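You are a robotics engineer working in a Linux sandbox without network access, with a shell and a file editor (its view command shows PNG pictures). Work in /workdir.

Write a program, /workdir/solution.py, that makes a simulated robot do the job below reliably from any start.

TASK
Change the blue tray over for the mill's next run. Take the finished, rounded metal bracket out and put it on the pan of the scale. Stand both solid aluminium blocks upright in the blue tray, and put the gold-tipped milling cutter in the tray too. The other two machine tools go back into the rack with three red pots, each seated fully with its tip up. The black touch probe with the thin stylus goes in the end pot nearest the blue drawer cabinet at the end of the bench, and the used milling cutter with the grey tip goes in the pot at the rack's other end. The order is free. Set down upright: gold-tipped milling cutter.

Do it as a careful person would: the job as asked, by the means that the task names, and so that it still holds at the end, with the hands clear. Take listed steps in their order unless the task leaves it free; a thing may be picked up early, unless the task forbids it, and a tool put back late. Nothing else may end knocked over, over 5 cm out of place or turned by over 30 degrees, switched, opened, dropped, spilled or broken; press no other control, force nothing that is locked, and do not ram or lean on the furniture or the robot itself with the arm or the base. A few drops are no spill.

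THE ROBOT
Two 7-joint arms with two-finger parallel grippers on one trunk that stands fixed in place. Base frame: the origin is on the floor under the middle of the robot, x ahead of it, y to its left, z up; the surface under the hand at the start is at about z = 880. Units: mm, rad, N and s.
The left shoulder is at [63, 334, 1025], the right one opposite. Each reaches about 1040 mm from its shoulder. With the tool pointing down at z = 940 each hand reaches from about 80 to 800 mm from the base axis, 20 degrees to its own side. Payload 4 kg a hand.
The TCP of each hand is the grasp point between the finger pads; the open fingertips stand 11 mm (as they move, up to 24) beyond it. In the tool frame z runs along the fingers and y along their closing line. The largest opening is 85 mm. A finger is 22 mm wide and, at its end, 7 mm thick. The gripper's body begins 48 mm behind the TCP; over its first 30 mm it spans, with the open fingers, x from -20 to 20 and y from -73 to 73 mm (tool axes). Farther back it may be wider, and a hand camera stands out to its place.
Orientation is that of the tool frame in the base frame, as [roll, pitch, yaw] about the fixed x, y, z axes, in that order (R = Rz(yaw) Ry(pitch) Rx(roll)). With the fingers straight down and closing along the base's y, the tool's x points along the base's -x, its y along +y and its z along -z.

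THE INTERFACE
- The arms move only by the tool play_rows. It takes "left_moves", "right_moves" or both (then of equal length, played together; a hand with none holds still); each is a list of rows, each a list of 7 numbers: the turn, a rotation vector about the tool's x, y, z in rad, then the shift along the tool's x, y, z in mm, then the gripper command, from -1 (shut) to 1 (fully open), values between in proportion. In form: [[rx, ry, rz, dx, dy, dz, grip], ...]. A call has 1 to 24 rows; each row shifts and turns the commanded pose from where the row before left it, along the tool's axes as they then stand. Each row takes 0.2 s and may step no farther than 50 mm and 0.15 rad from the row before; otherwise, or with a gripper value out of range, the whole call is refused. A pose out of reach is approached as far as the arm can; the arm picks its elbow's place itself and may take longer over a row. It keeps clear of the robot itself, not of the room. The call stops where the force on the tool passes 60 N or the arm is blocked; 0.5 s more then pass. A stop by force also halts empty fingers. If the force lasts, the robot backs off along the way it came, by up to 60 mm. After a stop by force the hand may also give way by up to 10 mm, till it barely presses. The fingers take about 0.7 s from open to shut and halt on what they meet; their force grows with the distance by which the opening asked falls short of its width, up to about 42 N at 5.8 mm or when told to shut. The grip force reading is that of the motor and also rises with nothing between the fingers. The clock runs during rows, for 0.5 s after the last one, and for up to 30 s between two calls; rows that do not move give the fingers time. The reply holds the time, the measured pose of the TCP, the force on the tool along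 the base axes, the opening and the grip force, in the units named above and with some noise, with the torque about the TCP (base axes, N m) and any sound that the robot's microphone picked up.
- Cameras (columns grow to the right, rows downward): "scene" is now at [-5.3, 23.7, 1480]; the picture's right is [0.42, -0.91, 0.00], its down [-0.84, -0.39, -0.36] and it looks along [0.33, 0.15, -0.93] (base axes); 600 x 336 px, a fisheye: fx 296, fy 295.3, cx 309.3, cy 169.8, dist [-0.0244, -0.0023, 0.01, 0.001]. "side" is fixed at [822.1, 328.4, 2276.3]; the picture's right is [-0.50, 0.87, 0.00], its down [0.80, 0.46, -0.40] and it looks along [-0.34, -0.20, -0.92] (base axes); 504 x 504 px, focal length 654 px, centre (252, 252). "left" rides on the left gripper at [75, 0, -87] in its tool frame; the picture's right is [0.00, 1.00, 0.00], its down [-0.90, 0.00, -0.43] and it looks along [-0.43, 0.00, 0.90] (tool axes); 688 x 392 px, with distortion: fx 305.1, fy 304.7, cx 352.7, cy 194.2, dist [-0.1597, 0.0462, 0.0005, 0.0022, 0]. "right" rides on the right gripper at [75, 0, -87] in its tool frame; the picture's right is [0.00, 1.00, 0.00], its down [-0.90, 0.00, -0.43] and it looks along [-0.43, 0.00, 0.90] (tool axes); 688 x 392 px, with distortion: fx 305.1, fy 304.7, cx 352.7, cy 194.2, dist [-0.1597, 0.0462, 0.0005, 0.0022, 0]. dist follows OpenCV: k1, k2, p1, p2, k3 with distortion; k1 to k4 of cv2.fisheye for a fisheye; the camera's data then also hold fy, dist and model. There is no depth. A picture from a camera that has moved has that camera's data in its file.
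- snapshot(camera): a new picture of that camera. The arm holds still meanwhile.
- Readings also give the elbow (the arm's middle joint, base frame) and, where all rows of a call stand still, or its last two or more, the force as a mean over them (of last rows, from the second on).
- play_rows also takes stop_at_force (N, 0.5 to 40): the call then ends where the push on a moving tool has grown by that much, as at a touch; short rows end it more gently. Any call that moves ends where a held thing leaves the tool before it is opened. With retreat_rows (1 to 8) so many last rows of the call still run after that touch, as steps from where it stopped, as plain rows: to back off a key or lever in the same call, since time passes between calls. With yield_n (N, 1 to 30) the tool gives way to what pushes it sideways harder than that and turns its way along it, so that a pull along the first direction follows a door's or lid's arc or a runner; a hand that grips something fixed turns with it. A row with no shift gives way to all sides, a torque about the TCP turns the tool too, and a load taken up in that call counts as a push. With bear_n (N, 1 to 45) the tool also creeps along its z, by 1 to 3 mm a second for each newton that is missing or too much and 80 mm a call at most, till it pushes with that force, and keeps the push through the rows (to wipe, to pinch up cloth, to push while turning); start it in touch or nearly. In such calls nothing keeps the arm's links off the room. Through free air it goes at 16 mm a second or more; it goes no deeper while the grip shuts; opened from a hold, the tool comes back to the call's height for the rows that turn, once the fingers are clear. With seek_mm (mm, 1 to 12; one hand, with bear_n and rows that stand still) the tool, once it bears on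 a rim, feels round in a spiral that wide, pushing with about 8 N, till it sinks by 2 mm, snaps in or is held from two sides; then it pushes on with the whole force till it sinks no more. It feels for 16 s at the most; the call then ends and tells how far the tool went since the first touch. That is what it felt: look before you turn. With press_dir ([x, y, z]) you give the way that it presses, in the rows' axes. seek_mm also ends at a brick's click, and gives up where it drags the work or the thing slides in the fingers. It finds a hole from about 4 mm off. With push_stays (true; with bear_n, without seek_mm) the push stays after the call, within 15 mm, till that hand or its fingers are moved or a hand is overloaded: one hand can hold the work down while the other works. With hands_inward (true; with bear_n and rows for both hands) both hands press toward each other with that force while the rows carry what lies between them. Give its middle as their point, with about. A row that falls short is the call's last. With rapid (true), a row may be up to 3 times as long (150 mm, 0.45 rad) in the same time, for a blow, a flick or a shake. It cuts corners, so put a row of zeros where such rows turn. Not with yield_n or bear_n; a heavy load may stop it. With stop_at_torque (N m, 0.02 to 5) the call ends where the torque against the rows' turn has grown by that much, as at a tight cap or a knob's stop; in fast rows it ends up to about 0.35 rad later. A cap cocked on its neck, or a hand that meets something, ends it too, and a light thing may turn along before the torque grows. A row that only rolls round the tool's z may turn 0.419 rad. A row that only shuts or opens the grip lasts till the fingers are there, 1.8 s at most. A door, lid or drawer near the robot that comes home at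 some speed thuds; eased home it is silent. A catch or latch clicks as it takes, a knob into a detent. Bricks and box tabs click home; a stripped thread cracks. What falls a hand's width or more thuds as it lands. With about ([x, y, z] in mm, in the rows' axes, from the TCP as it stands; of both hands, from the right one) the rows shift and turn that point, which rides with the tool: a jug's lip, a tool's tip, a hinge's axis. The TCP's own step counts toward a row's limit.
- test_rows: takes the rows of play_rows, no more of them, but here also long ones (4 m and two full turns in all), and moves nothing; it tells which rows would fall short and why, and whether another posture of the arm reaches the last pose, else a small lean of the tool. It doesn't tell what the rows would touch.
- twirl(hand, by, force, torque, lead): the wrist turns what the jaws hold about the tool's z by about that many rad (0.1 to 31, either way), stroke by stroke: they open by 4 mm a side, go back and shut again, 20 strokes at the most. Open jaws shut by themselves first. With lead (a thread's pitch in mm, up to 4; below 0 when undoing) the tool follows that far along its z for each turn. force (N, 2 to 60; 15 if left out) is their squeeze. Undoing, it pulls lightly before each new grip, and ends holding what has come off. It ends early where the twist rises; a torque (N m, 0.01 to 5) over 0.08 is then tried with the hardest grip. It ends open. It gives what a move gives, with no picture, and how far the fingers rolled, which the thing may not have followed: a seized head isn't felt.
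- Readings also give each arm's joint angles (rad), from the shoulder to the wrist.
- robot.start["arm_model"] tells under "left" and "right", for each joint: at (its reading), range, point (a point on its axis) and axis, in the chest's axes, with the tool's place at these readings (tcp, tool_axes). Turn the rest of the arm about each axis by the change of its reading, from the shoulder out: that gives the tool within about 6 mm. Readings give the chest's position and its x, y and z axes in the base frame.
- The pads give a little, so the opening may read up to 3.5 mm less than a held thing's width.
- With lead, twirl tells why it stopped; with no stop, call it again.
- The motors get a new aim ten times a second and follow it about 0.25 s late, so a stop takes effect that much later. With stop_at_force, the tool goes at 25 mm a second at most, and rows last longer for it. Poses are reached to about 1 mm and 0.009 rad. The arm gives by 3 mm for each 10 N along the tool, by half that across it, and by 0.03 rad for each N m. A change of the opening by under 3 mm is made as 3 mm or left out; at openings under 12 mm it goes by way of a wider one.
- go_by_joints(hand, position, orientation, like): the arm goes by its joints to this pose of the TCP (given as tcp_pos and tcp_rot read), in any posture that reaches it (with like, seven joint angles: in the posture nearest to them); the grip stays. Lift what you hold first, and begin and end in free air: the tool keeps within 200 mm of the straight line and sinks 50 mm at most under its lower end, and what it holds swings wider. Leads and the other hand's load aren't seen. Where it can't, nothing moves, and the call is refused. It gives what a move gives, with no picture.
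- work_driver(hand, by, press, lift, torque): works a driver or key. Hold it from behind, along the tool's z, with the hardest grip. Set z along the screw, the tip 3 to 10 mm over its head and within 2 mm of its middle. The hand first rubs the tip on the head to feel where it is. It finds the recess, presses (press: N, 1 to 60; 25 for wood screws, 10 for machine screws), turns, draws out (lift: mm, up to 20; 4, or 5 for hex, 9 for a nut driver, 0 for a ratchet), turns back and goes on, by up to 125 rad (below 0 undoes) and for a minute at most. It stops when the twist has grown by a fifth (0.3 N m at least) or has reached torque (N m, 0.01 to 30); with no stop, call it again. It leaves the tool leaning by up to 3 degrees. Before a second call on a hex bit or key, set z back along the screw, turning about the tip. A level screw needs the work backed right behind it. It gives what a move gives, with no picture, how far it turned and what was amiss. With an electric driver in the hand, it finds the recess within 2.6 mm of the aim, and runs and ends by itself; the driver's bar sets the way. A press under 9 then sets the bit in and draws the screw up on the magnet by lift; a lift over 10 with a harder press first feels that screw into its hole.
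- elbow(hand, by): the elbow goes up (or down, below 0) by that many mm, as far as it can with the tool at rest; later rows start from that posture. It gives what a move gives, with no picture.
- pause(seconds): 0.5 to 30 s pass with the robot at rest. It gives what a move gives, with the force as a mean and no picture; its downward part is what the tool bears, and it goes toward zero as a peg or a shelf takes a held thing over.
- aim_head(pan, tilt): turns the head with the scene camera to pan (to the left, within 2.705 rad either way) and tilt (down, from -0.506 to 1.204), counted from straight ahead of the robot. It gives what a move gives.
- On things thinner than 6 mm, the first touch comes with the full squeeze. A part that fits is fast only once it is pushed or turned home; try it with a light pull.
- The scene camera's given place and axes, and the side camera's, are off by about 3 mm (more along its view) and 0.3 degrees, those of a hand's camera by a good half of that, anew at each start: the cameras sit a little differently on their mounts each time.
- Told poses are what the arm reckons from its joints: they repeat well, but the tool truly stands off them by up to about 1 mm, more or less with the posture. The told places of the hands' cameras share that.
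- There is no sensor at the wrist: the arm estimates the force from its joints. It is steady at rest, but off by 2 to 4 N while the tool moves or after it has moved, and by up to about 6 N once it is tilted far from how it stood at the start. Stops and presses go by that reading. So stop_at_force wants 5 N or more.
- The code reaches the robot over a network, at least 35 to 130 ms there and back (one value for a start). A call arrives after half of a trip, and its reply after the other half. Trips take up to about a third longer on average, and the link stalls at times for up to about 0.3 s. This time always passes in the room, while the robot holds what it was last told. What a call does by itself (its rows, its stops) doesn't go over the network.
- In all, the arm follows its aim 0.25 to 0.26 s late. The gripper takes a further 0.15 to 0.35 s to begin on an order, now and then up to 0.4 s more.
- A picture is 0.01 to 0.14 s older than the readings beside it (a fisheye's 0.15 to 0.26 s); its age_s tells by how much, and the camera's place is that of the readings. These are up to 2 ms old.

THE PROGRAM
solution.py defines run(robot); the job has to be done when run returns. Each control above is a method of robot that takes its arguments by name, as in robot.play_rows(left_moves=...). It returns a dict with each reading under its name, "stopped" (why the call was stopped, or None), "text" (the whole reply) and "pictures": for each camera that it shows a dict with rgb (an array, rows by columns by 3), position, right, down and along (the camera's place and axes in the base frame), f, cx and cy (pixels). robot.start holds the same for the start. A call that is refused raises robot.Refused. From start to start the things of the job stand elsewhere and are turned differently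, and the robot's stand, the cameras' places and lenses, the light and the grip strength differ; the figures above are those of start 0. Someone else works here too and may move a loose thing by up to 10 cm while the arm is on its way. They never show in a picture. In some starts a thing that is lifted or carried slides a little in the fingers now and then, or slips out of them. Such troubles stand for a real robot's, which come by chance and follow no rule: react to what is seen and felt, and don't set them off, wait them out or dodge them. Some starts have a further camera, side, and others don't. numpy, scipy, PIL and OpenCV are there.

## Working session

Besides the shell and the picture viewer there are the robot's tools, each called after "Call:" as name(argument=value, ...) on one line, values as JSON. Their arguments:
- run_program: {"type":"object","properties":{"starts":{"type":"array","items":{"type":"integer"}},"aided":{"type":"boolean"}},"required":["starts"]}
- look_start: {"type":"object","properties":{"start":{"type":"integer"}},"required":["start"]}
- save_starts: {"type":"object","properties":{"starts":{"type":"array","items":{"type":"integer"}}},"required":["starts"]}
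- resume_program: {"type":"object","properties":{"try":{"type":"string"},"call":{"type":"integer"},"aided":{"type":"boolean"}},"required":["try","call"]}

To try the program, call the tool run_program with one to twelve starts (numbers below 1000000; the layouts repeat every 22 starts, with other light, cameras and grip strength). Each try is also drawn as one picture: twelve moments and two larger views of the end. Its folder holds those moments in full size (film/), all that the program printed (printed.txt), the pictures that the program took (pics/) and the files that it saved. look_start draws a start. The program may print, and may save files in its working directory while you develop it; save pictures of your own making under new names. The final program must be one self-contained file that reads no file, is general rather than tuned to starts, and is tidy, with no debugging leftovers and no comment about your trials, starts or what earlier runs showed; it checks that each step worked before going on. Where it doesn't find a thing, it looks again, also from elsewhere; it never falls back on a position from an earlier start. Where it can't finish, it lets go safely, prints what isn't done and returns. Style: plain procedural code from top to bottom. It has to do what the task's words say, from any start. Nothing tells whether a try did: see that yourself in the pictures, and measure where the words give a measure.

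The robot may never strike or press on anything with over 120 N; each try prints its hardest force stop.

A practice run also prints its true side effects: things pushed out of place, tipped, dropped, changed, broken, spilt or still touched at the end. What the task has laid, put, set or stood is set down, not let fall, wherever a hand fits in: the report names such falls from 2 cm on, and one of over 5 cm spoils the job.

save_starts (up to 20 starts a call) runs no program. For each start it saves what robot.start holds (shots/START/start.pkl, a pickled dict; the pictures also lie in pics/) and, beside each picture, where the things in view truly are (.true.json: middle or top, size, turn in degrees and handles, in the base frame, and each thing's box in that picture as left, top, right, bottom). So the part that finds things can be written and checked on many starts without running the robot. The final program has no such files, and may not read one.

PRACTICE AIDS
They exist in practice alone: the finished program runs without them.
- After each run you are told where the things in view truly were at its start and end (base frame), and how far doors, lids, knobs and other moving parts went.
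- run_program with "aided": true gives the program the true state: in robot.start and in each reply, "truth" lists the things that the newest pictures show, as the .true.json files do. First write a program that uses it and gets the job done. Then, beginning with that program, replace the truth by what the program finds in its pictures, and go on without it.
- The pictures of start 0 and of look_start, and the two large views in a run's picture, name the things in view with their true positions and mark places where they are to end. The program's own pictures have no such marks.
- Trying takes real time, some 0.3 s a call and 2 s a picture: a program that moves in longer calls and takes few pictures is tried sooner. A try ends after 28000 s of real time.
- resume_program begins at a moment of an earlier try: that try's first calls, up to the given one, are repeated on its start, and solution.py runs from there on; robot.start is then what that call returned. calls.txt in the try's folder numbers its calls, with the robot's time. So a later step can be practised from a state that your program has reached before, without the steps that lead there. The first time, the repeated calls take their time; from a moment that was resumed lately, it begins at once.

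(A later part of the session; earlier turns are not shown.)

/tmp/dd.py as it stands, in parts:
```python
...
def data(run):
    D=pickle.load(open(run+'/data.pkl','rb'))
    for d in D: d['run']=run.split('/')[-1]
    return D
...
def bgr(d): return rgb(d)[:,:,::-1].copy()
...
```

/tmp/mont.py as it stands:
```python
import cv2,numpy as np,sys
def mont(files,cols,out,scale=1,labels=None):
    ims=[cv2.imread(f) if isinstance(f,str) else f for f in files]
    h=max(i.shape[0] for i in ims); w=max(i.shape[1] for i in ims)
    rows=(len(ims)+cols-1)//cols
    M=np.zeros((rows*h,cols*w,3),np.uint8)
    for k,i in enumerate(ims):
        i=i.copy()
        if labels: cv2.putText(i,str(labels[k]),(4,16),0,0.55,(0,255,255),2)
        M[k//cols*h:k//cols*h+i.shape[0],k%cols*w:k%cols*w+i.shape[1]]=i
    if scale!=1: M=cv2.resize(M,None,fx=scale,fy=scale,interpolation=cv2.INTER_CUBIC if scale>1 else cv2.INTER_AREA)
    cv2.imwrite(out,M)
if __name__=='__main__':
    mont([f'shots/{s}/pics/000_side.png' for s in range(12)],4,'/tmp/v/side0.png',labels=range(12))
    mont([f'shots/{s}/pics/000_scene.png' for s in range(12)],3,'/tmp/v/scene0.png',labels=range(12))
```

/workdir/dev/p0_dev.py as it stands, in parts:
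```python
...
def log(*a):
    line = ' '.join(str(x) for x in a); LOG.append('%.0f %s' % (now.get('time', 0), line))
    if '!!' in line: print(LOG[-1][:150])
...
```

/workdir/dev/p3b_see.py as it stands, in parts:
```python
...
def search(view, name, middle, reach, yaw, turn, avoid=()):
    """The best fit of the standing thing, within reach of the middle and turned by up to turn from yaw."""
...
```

```bash
cd /workdir; grep -v ' move \| down \| open \| pic ' runs/013_start134/log.txt | grep -v 'near \(scale\|rack\)' | cut -c1-135 | awk 'NR<62'; grep cabinet runs/013_*/log.txt; python3 - <<'E'
import sys; sys.path.insert(0,'/tmp')
from dd import *
ims=[bgr(d) for r in ('134','146') for d in data('runs/013_start'+r) if d['tag'].startswith('find_cab')]
mont(ims,2,'/tmp/v/a.png',.8)
E
```

```text
1      first scale score 0.52 share 0.86 [579.52 387.2  880.    -0.01   0.     0.  ] err [-0.48  5.2   0.  ]
38 cabinet [(1, array([ 805., 1335.])), (531, array([  514.29, -1501.58]))]
50      discover scale score 0.54 share 1.00 [584.64 385.28 880.     0.     0.     0.  ] err [4.64 3.28 0.  ]
50      discover tray score 0.69 share 1.00 [ 567.68 -139.04  880.     -1.54    0.      0.  ] err [-2.32  8.96  0.  ]
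50      discover rack score 0.61 share 1.00 [ 343.84 -191.52  880.      1.57    0.      0.  ] err [3.84 8.48 0.  ]
50      discover gold score 0.65 share 1.00 [ 345.26 -192.14  893.      0.      0.      0.  ] err [5.26 7.86 0.  ]
50      discover probe score 0.51 share 1.00 [707.54 103.54 880.     0.     0.     0.  ] err [4.54 9.54 0.  ]
50      discover first block score 0.71 share 1.00 [422.84  62.48 880.     0.05   0.     0.  ] err [4.84 7.48 0.  ]
50      discover second block score 0.54 share 0.93 [568.64 133.88 880.     1.11   0.     0.  ] err [5.64 8.88 0.  ]
50      discover used score 0.58 share 1.00 [ 748.7  -123.08  880.      0.      0.      0.  ] err [3.7  9.92 0.  ]
50      discover bracket score 0.44 share 1.00 [ 571.44 -136.96  884.     -1.51    0.      0.  ] err [ 1.44 11.04  0.  ]
50    !! closer look tray
84      near tray score 0.85 share 0.99 [ 569.81 -146.21  880.     -1.53    0.      0.  ] err [-0.19  1.79  0.  ]
84      far tray score 0.85 share 0.99 [ 569.81 -146.21  880.     -1.53    0.      0.  ] err [-0.19  1.79  0.  ]
93    !! closer look second block
100      also tray score 0.85 share 1.00 [ 569.81 -148.34  880.     -1.54    0.      0.  ] err [-0.19 -0.34  0.  ]
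100      near second block score 0.68 share 1.00 [562.76 123.87 880.     1.11   0.     0.  ] err [-0.24 -1.13  0.  ]
100      far second block score 0.68 share 1.00 [562.76 123.8  880.     1.11   0.     0.  ] err [-0.24 -1.2   0.  ]
111 == bracket left lean 0.52 [ 578.04  124.16  584.64  385.28 1017.    985.      3.09    8.06] merit 15
123      also tray score 0.65 share 0.68 [ 569.14 -149.01  880.     -1.54    0.      0.  ] err [-0.86 -1.01  0.  ]
123      near bracket score 0.57 share 1.00 [ 568.42 -145.98  884.     -1.57    0.      0.  ] err [-1.58  2.02  0.  ]
123      far bracket score 0.57 share 1.00 [ 568.42 -145.98  884.     -1.57    0.      0.  ] err [-1.58  2.02  0.  ]
132      near bracket score 0.61 share 0.88 [ 568.92 -145.81  884.     -1.57    0.      0.  ] err [-1.08  2.19  0.  ]
134      shut [ 569.  -154.   963.8] F [1.4, 0.3, -0.4] w 16.0 39.4  
156      near bracket score 0.58 share 1.00 [586.45 388.81 985.     1.52   0.     0.  ] err [ 2.45 -0.19  0.  ]
156      far bracket score 0.58 share 1.00 [586.45 388.64 985.     1.52   0.     0.  ] err [ 2.45 -0.36  0.  ]
168      near tray score 0.66 share 0.95 [ 572.82 -138.93  880.     -1.54    0.      0.  ] err [2.82 9.07 0.  ]
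168      near gold score 0.65 share 1.00 [ 345.08 -192.14  893.      0.      0.      0.  ] err [5.08 7.86 0.  ]
168      near probe score 0.51 share 1.00 [707.54 103.54 880.     0.     0.     0.  ] err [4.54 9.54 0.  ]
168      near first block score 0.71 share 1.00 [422.84  62.48 880.     0.05   0.     0.  ] err [4.84 7.48 0.  ]
168      near second block score 0.53 share 0.93 [568.66 133.87 880.     1.11   0.     0.  ] err [5.66 8.87 0.  ]
168      far second block score 0.53 share 0.93 [568.96 133.57 880.     1.12   0.     0.  ] err [5.96 8.57 0.  ]
168      near used score 0.58 share 1.00 [ 748.7  -123.44  880.      0.      0.      0.  ] err [3.7  9.56 0.  ]
168      near bracket score 0.53 share 0.83 [589.81 397.05 985.     1.56   0.     0.  ] err [5.81 8.05 0.  ]
168 == first block right lean 0.0 [ 497.44  -91.74  572.04 -245.96 1012.    884.     -0.02    3.33] merit 12
182      near first block score 0.49 share 1.00 [417.45  55.06 880.     0.04   0.     0.  ] err [-0.55  0.06  0.  ]
182      far first block score 0.49 share 1.00 [417.45  55.06 880.     0.04   0.     0.  ] err [-0.55  0.06  0.  ]
191      near first block score 0.41 share 0.68 [417.45  53.45 880.     0.04   0.     0.  ] err [-0.55 -1.55  0.  ]
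193      shut [417.6  55.3 958.6] F [1.7, 2.7, -0.1] w 70.0 39.7  
203      near tray score 0.63 share 0.85 [ 572.82 -138.77  880.     -1.53    0.      0.  ] err [2.82 9.23 0.  ]
217      also tray score 0.73 share 0.87 [ 569.14 -147.44  880.     -1.54    0.      0.  ] err [-0.86  0.56  0.  ]
217      near first block score 0.75 share 1.00 [ 571.88 -244.28  884.      0.03    0.      0.  ] err [-0.12 -0.28  0.  ]
217      far first block score 0.75 share 1.00 [ 571.88 -244.28  884.      0.03    0.      0.  ] err [-0.12 -0.28  0.  ]
226      near tray score 0.61 share 0.76 [ 572.82 -139.28  880.     -1.53    0.      0.  ] err [2.82 8.72 0.  ]
226      near gold score 0.65 share 1.00 [ 344.9  -192.14  893.      0.      0.      0.  ] err [4.9  7.86 0.  ]
226      near probe score 0.51 share 1.00 [707.36 103.54 880.     0.     0.     0.  ] err [4.36 9.54 0.  ]
226      near first block score 0.71 share 0.96 [ 575.78 -234.58  884.      0.02    0.      0.  ] err [3.78 9.42 0.  ]
226      near second block score 0.55 share 1.00 [568.96 133.57 880.     1.12   0.     0.  ] err [5.96 8.57 0.  ]
226      far second block score 0.55 share 1.00 [568.96 133.87 880.     1.12   0.     0.  ] err [5.96 8.87 0.  ]
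226      near used score 0.58 share 1.00 [ 748.52 -123.26  880.      0.      0.      0.  ] err [3.52 9.74 0.  ]
226      near bracket score 0.52 share 0.83 [589.97 397.05 985.     1.57   0.     0.  ] err [5.97 8.05 0.  ]
226 == second block left lean 0.68 [564.29  36.69 565.81 -50.5  972.   884.    -1.07   3.91] merit 8
240      near second block score 0.53 share 1.00 [564.58 124.08 880.     1.11   0.     0.  ] err [ 1.58 -0.92  0.  ]
240      far second block score 0.53 share 1.00 [564.58 124.08 880.     1.11   0.     0.  ] err [ 1.58 -0.92  0.  ]
249      near second block score 0.46 share 0.64 [565.21 122.47 880.     1.11   0.     0.  ] err [ 2.21 -2.53  0.  ]
252      shut [563.3 124.5 966.1] F [-3.5, 3.3, 0.3] w 70.0 39.8  
260      near tray score 0.57 share 0.59 [ 574.42 -140.56  880.     -1.54    0.      0.  ] err [4.42 7.44 0.  ]
272      also tray score 0.65 share 0.69 [ 568.46 -151.02  880.     -1.54    0.      0.  ] err [-1.54 -3.02  0.  ]
272      near second block score 0.68 share 1.00 [567.19 -49.83 884.     0.04   0.     0.  ] err [ 0.19 -1.83  0.  ]
272      far second block score 0.68 share 1.00 [567.19 -49.83 884.     0.04   0.     0.  ] err [ 0.19 -1.83  0.  ]
286      near tray score 0.59 share 0.71 [ 574.38 -139.18  880.     -1.54    0.      0.  ] err [4.38 8.82 0.  ]
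runs/013_start134/log.txt:33   pic 1 left find_cabinet 
runs/013_start134/log.txt:38   pic 2 right find_cabinet 
runs/013_start134/log.txt:38 cabinet [(1, array([ 805., 1335.])), (531, array([  514.29, -1501.58]))]
runs/013_start146/log.txt:26   pic 1 left find_cabinet 
runs/013_start146/log.txt:31   pic 2 right find_cabinet 
runs/013_start146/log.txt:31 cabinet [(0, 0), (530, array([  543.12, -1490.46]))]
runs/013_start158/log.txt:28   pic 1 left find_cabinet 
runs/013_start158/log.txt:33   pic 2 right find_cabinet 
runs/013_start158/log.txt:33 cabinet [(0, 0), (396, array([  494.66, -1408.41]))]
```

View /tmp/v/a.png

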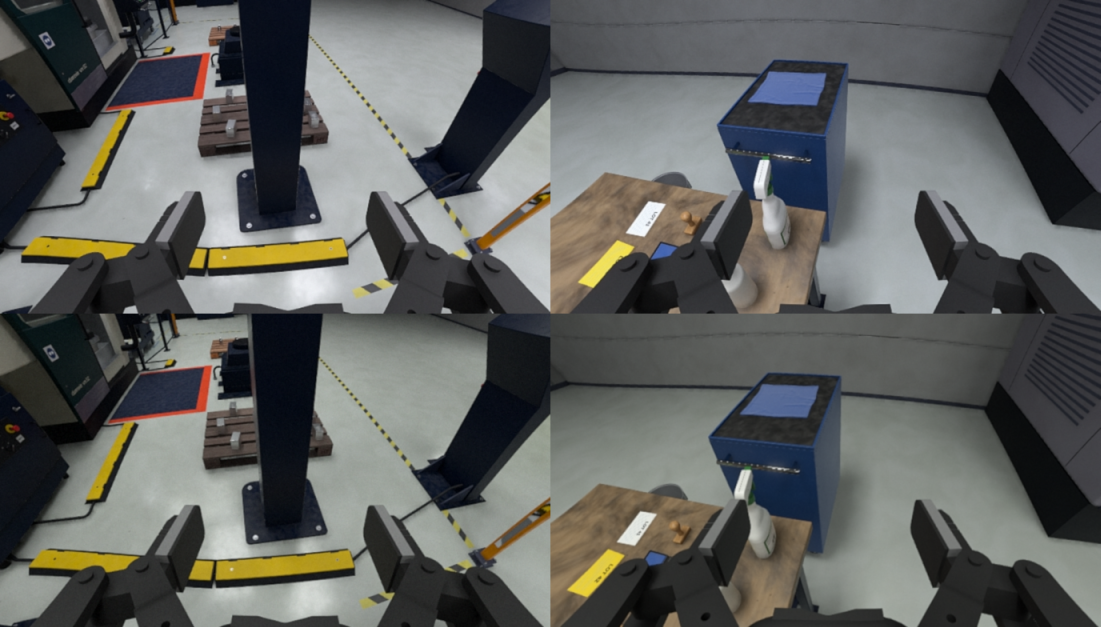

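```bash
cd /workdir; cat > /tmp/stats.py <<'E'
import sys,glob,re,numpy as np
np.set_printoptions(precision=2,suppress=True,linewidth=200)
R={}
for f in sorted(g for p in sys.argv[1:] for g in glob.glob(f'/workdir/runs/{p}/log.txt')):
    cam=None; tag=''; k=0
    for l in open(f):
        m=re.search(r' pic (\d+) (\w+) (.*)',l)
        if m: cam='head' if m[2]=='scene' else 'hand'; k=m[1]; continue
        m=re.search(r' (near|discover|load|also) ([a-z ]+) score (\S+) share (\S+) \[(.*?)\]( err \[(.*?)\])?',l)
        if m:
            e=np.array(m[7].split(),float) if m[7] else np.zeros(3)
            R.setdefault((cam,m[2].split()[-1],m[1]=='load'),[]).append((float(m[3]),float(m[4]),np.hypot(*e[:2]),f.split('start')[1][:-8]+'#'+k))
for key in sorted(R):
    v=np.array([r[:3] for r in R[key]]); low=sorted(R[key])[:4]
    print(key,len(v),'score',np.percentile(v[:,0],[5,50]),'err',np.percentile(v[:,2],[50,100]),[(r[0],r[3]) for r in low])
E
python3 /tmp/stats.py '013_*'; grep -A12 'load used' runs/013_start134/log.txt | cut -c1-170 | head -40
```

```text
('hand', 'block', False) 31 score [0.47 0.63] err [1.7  3.92] [(0.41, '134#12'), (0.46, '134#17'), (0.49, '134#11'), (0.5, '158#31')]
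('hand', 'bracket', False) 15 score [0.54 0.58] err [2.44 6.14] [(0.53, '158#24'), (0.55, '146#12'), (0.56, '158#23'), (0.56, '146#7')]
('hand', 'gold', False) 9 score [0.51 0.55] err [2.16 3.78] [(0.49, '134#38'), (0.54, '158#56'), (0.54, '158#52'), (0.55, '134#34')]
('hand', 'gold', True) 3 score [0.7 0.7] err [1.62 2.21] [(0.7, '158#55'), (0.7, '134#37'), (0.72, '146#27')]
('hand', 'probe', False) 9 score [0.46 0.59] err [1.38 2.2 ] [(0.42, '146#38'), (0.51, '134#32'), (0.51, '134#29'), (0.56, '158#16')]
('hand', 'probe', True) 3 score [0.51 0.55] err [3.26 3.76] [(0.5, '134#31'), (0.55, '146#39'), (0.57, '158#15')]
('hand', 'rack', False) 6 score [0.52 0.56] err [0.96 3.83] [(0.51, '134#28'), (0.55, '146#36'), (0.55, '134#21'), (0.58, '146#30')]
('hand', 'tray', False) 14 score [0.54 0.65] err [1.84 5.33] [(0.54, '158#37'), (0.54, '146#17'), (0.58, '134#38'), (0.58, '146#6')]
('hand', 'used', False) 9 score [0.54 0.65] err [1.49 3.52] [(0.49, '158#8'), (0.61, '134#22'), (0.62, '146#32'), (0.63, '134#26')]
('hand', 'used', True) 4 score [0.51 0.59] err [ 5.53 15.84] [(0.5, '134#25'), (0.55, '134#24'), (0.63, '146#33'), (0.66, '158#9')]
('head', 'block', False) 54 score [0.59 0.67] err [ 6.6  10.52] [(0.53, '134#10'), (0.54, '134#4'), (0.55, '134#15'), (0.61, '146#41')]
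('head', 'bracket', False) 27 score [0.42 0.44] err [ 7.94 11.13] [(0.42, '146#9'), (0.42, '158#42'), (0.42, '158#46'), (0.42, '158#25')]
('head', 'gold', False) 27 score [0.56 0.63] err [4.33 9.46] [(0.53, '134#39'), (0.56, '146#29'), (0.56, '146#35'), (0.56, '146#41')]
('head', 'probe', False) 27 score [0.47 0.51] err [ 4.6  11.16] [(0.47, '146#9'), (0.47, '146#18'), (0.47, '146#35'), (0.47, '146#29')]
('head', 'rack', False) 27 score [0.46 0.58] err [3.92 9.52] [(0.46, '158#33'), (0.46, '158#21'), (0.46, '158#25'), (0.47, '158#42')]
('head', 'scale', False) 30 score [0.52 0.54] err [4.08 6.29] [(0.52, '158#46'), (0.52, '158#29'), (0.52, '158#38'), (0.52, '158#57')]
('head', 'tray', False) 36 score [0.58 0.64] err [ 7.4  10.21] [(0.57, '134#18'), (0.58, '158#54'), (0.58, '134#27'), (0.58, '134#33')]
('head', 'used', False) 27 score [0.47 0.59] err [ 5.8  11.42] [(0.45, '146#29'), (0.46, '146#23'), (0.48, '146#18'), (0.48, '146#4')]
332   pic 24 right look_at_load used
332      load used score 0.55 share 0.85 [ 328.82  -62.87 1009.84   -1.04    0.12    0.  ] err [-10.18  12.13   0.84]
334      move [ 347.   -85.1 1038.3] F [1.4, -0.1, -6.3] w 41.6 33.5  
335      move [ 346.8  -86.4 1037.1] F [2.5, 0.6, -7.6] w 41.6 33.8  
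338      move [ 347.1  -86.1 1013.7] F [2.0, -0.7, -7.3] w 41.6 33.6 stopped in row 13 (right hand): the force on the tool changed by as much as was asked; the commanded 
339      move [ 347.   -86.2 1013.7] F [2.1, 0.5, -7.1] w 41.6 33.0 stopped in row 3 (right hand): the force on the tool changed by as much as was asked; the commanded po
342      move [ 347.   -86.9 1106.3] F [3.3, -0.1, -8.7] w 41.6 33.1  
342   pic 25 right look_at_load used
342      load used score 0.50 share 0.83 [ 348.93  -92.46 1021.06   -1.05   -0.12    0.  ] err [ 2.93 -6.46 11.06]
345      move [ 342.9  -83.5 1031.4] F [2.1, -0.8, -9.1] w 41.6 33.4  
346      move [ 342.9  -83.5 1031.9] F [2.0, -0.9, -9.1] w 41.6 33.5  
348      move [ 343.6  -83.  1012.1] F [1.5, -0.7, -6.8] w 41.6 33.9 stopped in row 10 (right hand): the force on the tool changed by as much as was asked; the commanded 
349      move [ 343.7  -83.1 1012.2] F [1.5, -0.2, -7.0] w 41.6 33.6 stopped in row 3 (right hand): the force on the tool changed by as much as was asked; the commanded p
358      seek [343.4 -85.4 982.5] F [2.9, -1.5, -7.3] w 41.6 32.7 stopped in row 3 (right hand): it sank and bears again, or is held from two sides; the commanded pose is
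358    !! stop seek stopped in row 3 (right hand): it sank and bears again, or is held from two sides; the commanded pose is now the measured one
359      move [343.7 -85.5 982.4] F [2.7, -0.3, -6.3] w 41.6 32.9 stopped in row 3 (right hand): the force on the tool changed by as much as was asked; the commanded pose
360      open [343.7 -85.6 982.4] F [2.7, -1.2, 1.3] w 64.0 0.1  
364   pic 26 right look_closely used
364      near used score 0.63 share 1.00 [341.06 -81.55 893.    -1.04   0.     0.  ] err [0.06 0.45 0.  ]
364      far used score 0.63 share 1.00 [341.06 -81.55 893.    -1.04   0.     0.  ] err [0.06 0.45 0.  ]
377   pic 27 scene survey 
```

```bash
cd /workdir/dev; wc -l *.py; cat p1_head.py p0_dev.py p9_dev.py build.sh
```

```text
   67 aid1.py
   26 base0.py
   37 cam.py
   18 ex1.py
   25 ex2.py
   16 ex3.py
   21 kin.py
   20 layouts.py
   41 p0_dev.py
  101 p1_head.py
  339 p2_plan.py
  115 p2b_choose.py
   47 p3_truth.py
   84 p3a_looks.py
  160 p3b_see.py
  151 p3c_find.py
   73 p4_move.py
  186 p5_job.py
    9 p9_dev.py
 1536 total
"""Change the blue tray over: bracket onto the scale, blocks and gold cutter into the tray, other tools into the rack.

Lengths are in mm, angles in rad, places in the base frame. A thing is a dict: its kind and the pose of its foot
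(x, y, z, yaw, tilt, roll), with xy, z and yaw also by name.
"""
from itertools import product

import cv2
import numpy as np
from scipy.spatial.transform import Rotation

HANDS = ("left", "right")
UP = np.array([0.0, 0.0, 1.0])
BENCH = 880.0
TRAY_FLOOR = BENCH + 4
POT_FLOOR = BENCH + 13
POT_RIM = BENCH + 46
PAN = BENCH + 105
POT_PITCH = 120.0

# Bulk of each kind in its own axes: middle x, y, half length, half width, corner radius, bottom, top.
HOLDER = [(0, 0, 23, 23, 23, 0, 32), (0, 0, 31.5, 31.5, 31.5, 32, 53), (0, 0, 20, 20, 20, 53, 95)]
BULK = {
    "scale": [(30, 0, 170, 160, 0, 0, 104), (-142, 0, 14, 18, 0, 0, 320), (-140, 0, 20, 90, 0, 312, 418)],
    "tray": [(0, 100.5, 154, 4, 0, 0, 60), (0, -100.5, 154, 4, 0, 0, 60),
             (150.5, 0, 4, 104, 0, 0, 60), (-150.5, 0, 4, 104, 0, 0, 60)],
    "rack": [(0, 0, 190, 50, 0, 0, 10)] + [(x, 0, 36.5, 36.5, 36.5, 10, 45) for x in (-POT_PITCH, 0, POT_PITCH)],
    "bracket": [(0, 0, 64, 33, 0, 0, 22), (0, 0, 60, 18, 0, 22, 46), (30, 0, 30, 8, 0, 46, 72),
                (42, 0, 13, 8, 0, 72, 91)],
    "block": [(0, 0, 65, 35, 0, 0, 100)],
    "gold": HOLDER + [(0, 0, 7, 7, 7, 95, 142)],
    "used": HOLDER + [(0, 0, 7, 7, 7, 95, 142)],
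    "probe": HOLDER + [(0, 0, 16, 16, 16, 95, 120), (0, 0, 2, 2, 2, 120, 156)],
}
TOOLS = ("gold", "used", "probe")
HEAD_MAST = (0, 0, 0, 55, 45, 30, 800, 1560)
CLUTTER_TOP = BENCH + 215
FAR_CLUTTER_TOP = BENCH + 400

# Balls that cover the hand behind its fingers, in tool axes: x, y, z, radius.
HAND_BALLS = np.array([
    (0, 0, -68, 20), (0, 0, -108, 40), (0, 0, -145, 42), (0, 0, -185, 42), (0, 0, -225, 42), (0, 0, -268, 48),
    (80, 0, -92, 26), (64, 24, -136, 30), (64, -24, -136, 30), (-40, 0, -86, 20), (-40, 0, -112, 20),
    (0, 52, -80, 21), (0, -52, -80, 21)], float)

# Ways to take each kind: lean of the hand from straight down, grip point along the thing's x and over its foot, cost.
SLANTED = [(0.62, 0, 85, 6), (0.78, 0, 84, 8), (0.95, 0, 84, 11), (1.15, 0, 83, 15)]
GRIPS = {
    "block": [(0.0, 0, 78, 0), (0.26, 0, 79, 3), (0.52, 0, 81, 6), (0.68, 0, 86, 9)],
    "bracket": [(0.0, 8, 77, 0), (0.26, 8, 78, 3), (0.52, 8, 79, 6), (0.78, 8, 80, 9)],
    "gold": SLANTED + [(0.0, 0, 99, 25), (0.35, 0, 97, 25)],
    "used": SLANTED + [(0.0, 0, 99, 25), (0.35, 0, 97, 25)],
    "probe": SLANTED,
}
HEADROOM = 32.0
STANDOFF = 105.0
RELEASE = 22.0
LEAST_MARGIN = 8.0
VIA_SPREAD = np.array([0.3, 0.25, 0.3, 0.25, 0.2, 0.2, 0.1])
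WEIGHT = {"block": 24.5, "bracket": 10.5, "gold": 9.0, "used": 9.0, "probe": 9.0}
WIDTH = {"block": 70.0, "bracket": 16.0, "gold": 42.0, "used": 42.0, "probe": 42.0}

# Weights of the links in N: the joints that each lies between (7 is the TCP), how far along, and the weight.
LINK_WEIGHTS = [(1, 3, 0.24, 11.4), (1, 3, 0.78, 11.4), (3, 5, 0.24, 9.1), (3, 5, 0.87, 6.6),
                (5, 7, 0.15, 6.6), (5, 7, 0.44, 4.9), (5, 7, 0.68, 9.8)]
TORQUE_LIMITS = np.array([34.3, 34.3, 34.3, 34.3, 8.0, 8.0, 8.0])

# Where each kind belongs: the thing that takes it, the height of its foot, and spots on that thing with their cost.
HOMES = {
    "bracket": ("scale", PAN, [(0, 0, 0), (0, -55, 2), (22, -55, 3), (-22, -55, 3)]),
    "block": ("tray", TRAY_FLOOR, [(u, v, abs(v) / 4) for u in (-97, 97) for v in (0, -14, 14)]),
    "gold": ("tray", TRAY_FLOOR, [(0, 0, 0), (0, -40, 2), (0, 40, 2)]),
    "probe": ("rack", POT_FLOOR, [(-POT_PITCH, 0, 0)]),
    "used": ("rack", POT_FLOOR, [(POT_PITCH, 0, 0)]),
}
BLOCKS = ("first block", "second block")
ORDER = ("bracket", *BLOCKS, "used", "probe", "gold")
PAN_HALF = np.array([110.0, 148.0])
TRAY_HALF = np.array([150.0, 100.0])
FAIR_MERIT = -4.0
MOST_TRANSFERS = 24

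# For each kind: the spacing of the places tried in a picture, and the score from which a fit is believed.
SEARCH_STEP = {"scale": 16, "tray": 16, "rack": 16, "block": 10, "bracket": 8, "gold": 6, "used": 6, "probe": 6}
SURE = {"scale": 0.42, "tray": 0.48, "rack": 0.42, "block": 0.5, "bracket": 0.33, "gold": 0.42, "used": 0.42,
        "probe": 0.41}
NAMES = ("scale", "tray", "rack", "gold", "probe", *BLOCKS, "used", "bracket")
WORKSPACE = np.array([[580.0, 0.0], [430.0, 850.0]])
FIXTURES = ("scale", "rack")
LOOKOUTS = np.array(list(product((420.0, 780.0), (-420.0, 0.0, 380.0))))
STRAY = 130.0
FOCUS = np.array([-97.0, 0.0, 273.0])

now = {}
arms = {}
world = {}
landmarks = {}
ruled_out = {name: [] for name in NAMES}
given_up = set()
setbacks = []
grip_order = {hand: 1.0 for hand in HANDS}


import pickle, time
np.set_printoptions(precision=2, suppress=True, linewidth=220)
DATA, LOG = [], []
def log(*a):
    line = ' '.join(str(x) for x in a); LOG.append('%.0f %s' % (now.get('time', 0), line))
    if '!!' in line: print(LOG[-1][:150])
def st(h, tag):
    log('    ', tag, pose_of(h)[0], 'F', now[h + '_force'], 'w', now[h + '_gripper_width'], now[h + '_grip_force'], now['stopped'] or '', now.get('sound') or '')
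    if now['stopped'] and 'as much as' not in now['stopped']: log('   !! stop', tag, now['stopped'])
def record(camera):
    import inspect
    pic = {k: v for k, v in now['pictures'][camera].items() if k != 'rgb'}
    pic['png'] = cv2.imencode('.png', np.ascontiguousarray(now['pictures'][camera]['rgb']))[1]
    f = inspect.stack()[2]; tag = f.function + ' ' + str(f.frame.f_locals.get('name', '') if f.function != 'survey' else '')
    log('  pic', len(DATA), camera, tag)
    DATA.append(dict(tag=tag.strip(), cam=camera, now={k: v for k, v in now.items() if k not in ('pictures', 'text', 'truth')}, pic=pic, truth=now.get('truth'), world=dict(world), grip=dict(grip_order)))
def note(what, name, fit):
    if 'pose' not in fit: return log('    ', what, name, 'nothing')
    W = true_world(now['truth']) if now.get('truth') else {}
    e = [fit['pose'][:3] - W[m]['pose'][:3] for m in W if kind_of(m) == kind_of(name)]
    log('    ', what, name, 'score %.2f share %.2f' % (fit['score'], fit['share']), fit['pose'], *(['err', min(e, key=np.linalg.norm)] if e else []))
def true_world(tr):
    W = {}; pots = {}; blocks = []
    for t in tr:
        n = t['name']; p = np.array(t.get('centre', t.get('top'))[:2], float); y = np.radians(t.get('yaw', 0)); z = t.get('foot_top_z', [880])[0]; tilt = np.radians(t.get('tilt', 0))
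        if n == 'milled bracket': W['bracket'] = make_thing('bracket', *p, z, y - np.pi, tilt)
        elif n == 'aluminium block': blocks.append(make_thing('block', *p, z, y, tilt))
        elif n == 'parts scale pan': W['scale'] = make_thing('scale', *p, 880., y - np.pi / 2)
        elif n == 'parts tray': W['tray'] = make_thing('tray', *p, 880., y)
        elif n == 'touch probe': W['probe'] = make_thing('probe', *p, z, 0, tilt)
        elif n == 'used milling cutter': W['used'] = make_thing('used', *p, z, 0, tilt)
        elif n == 'gold-tipped milling cutter': W['gold'] = make_thing('gold', *p, z, 0, tilt)
        elif 'rack pot' in n: pots[n[0]] = p
    if pots: W['rack'] = make_thing('rack', *np.mean([p + [0, 120 if k == 'l' else -120] for k, p in pots.items()], 0), 880., np.pi / 2)
    pairs = sorted((np.linalg.norm(b['xy'] - world[n]['xy']) if n in world else 130, i, n) for i, b in enumerate(blocks) for n in BLOCKS)
    taken = set()
    for d, i, n in pairs:
        if i not in taken and n not in W: W[n] = blocks[i]; taken.add(i)
    return W


job = run
def run(robot):
    t0 = time.time()
    try: job(robot)
    finally:
        print('sim %.0f s, real %.0f s, %d pictures' % (now['time'], time.time() - t0, len(DATA)), ' '.join(l.split()[2][:2] + l.split()[3 + (l.split()[3] == 'block')][0] for l in LOG if ' == ' in l))
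        pickle.dump(DATA, open('data.pkl', 'wb')); open('log.txt', 'w').write('\n'.join(LOG))
cd /workdir/dev; cat p1_head.py p0_dev.py p2_plan.py p2b_choose.py p3a_looks.py p3b_see.py p4_move.py p3c_find.py p5_job.py p9_dev.py > ../solution.py; python3 -m py_compile ../solution.py
```

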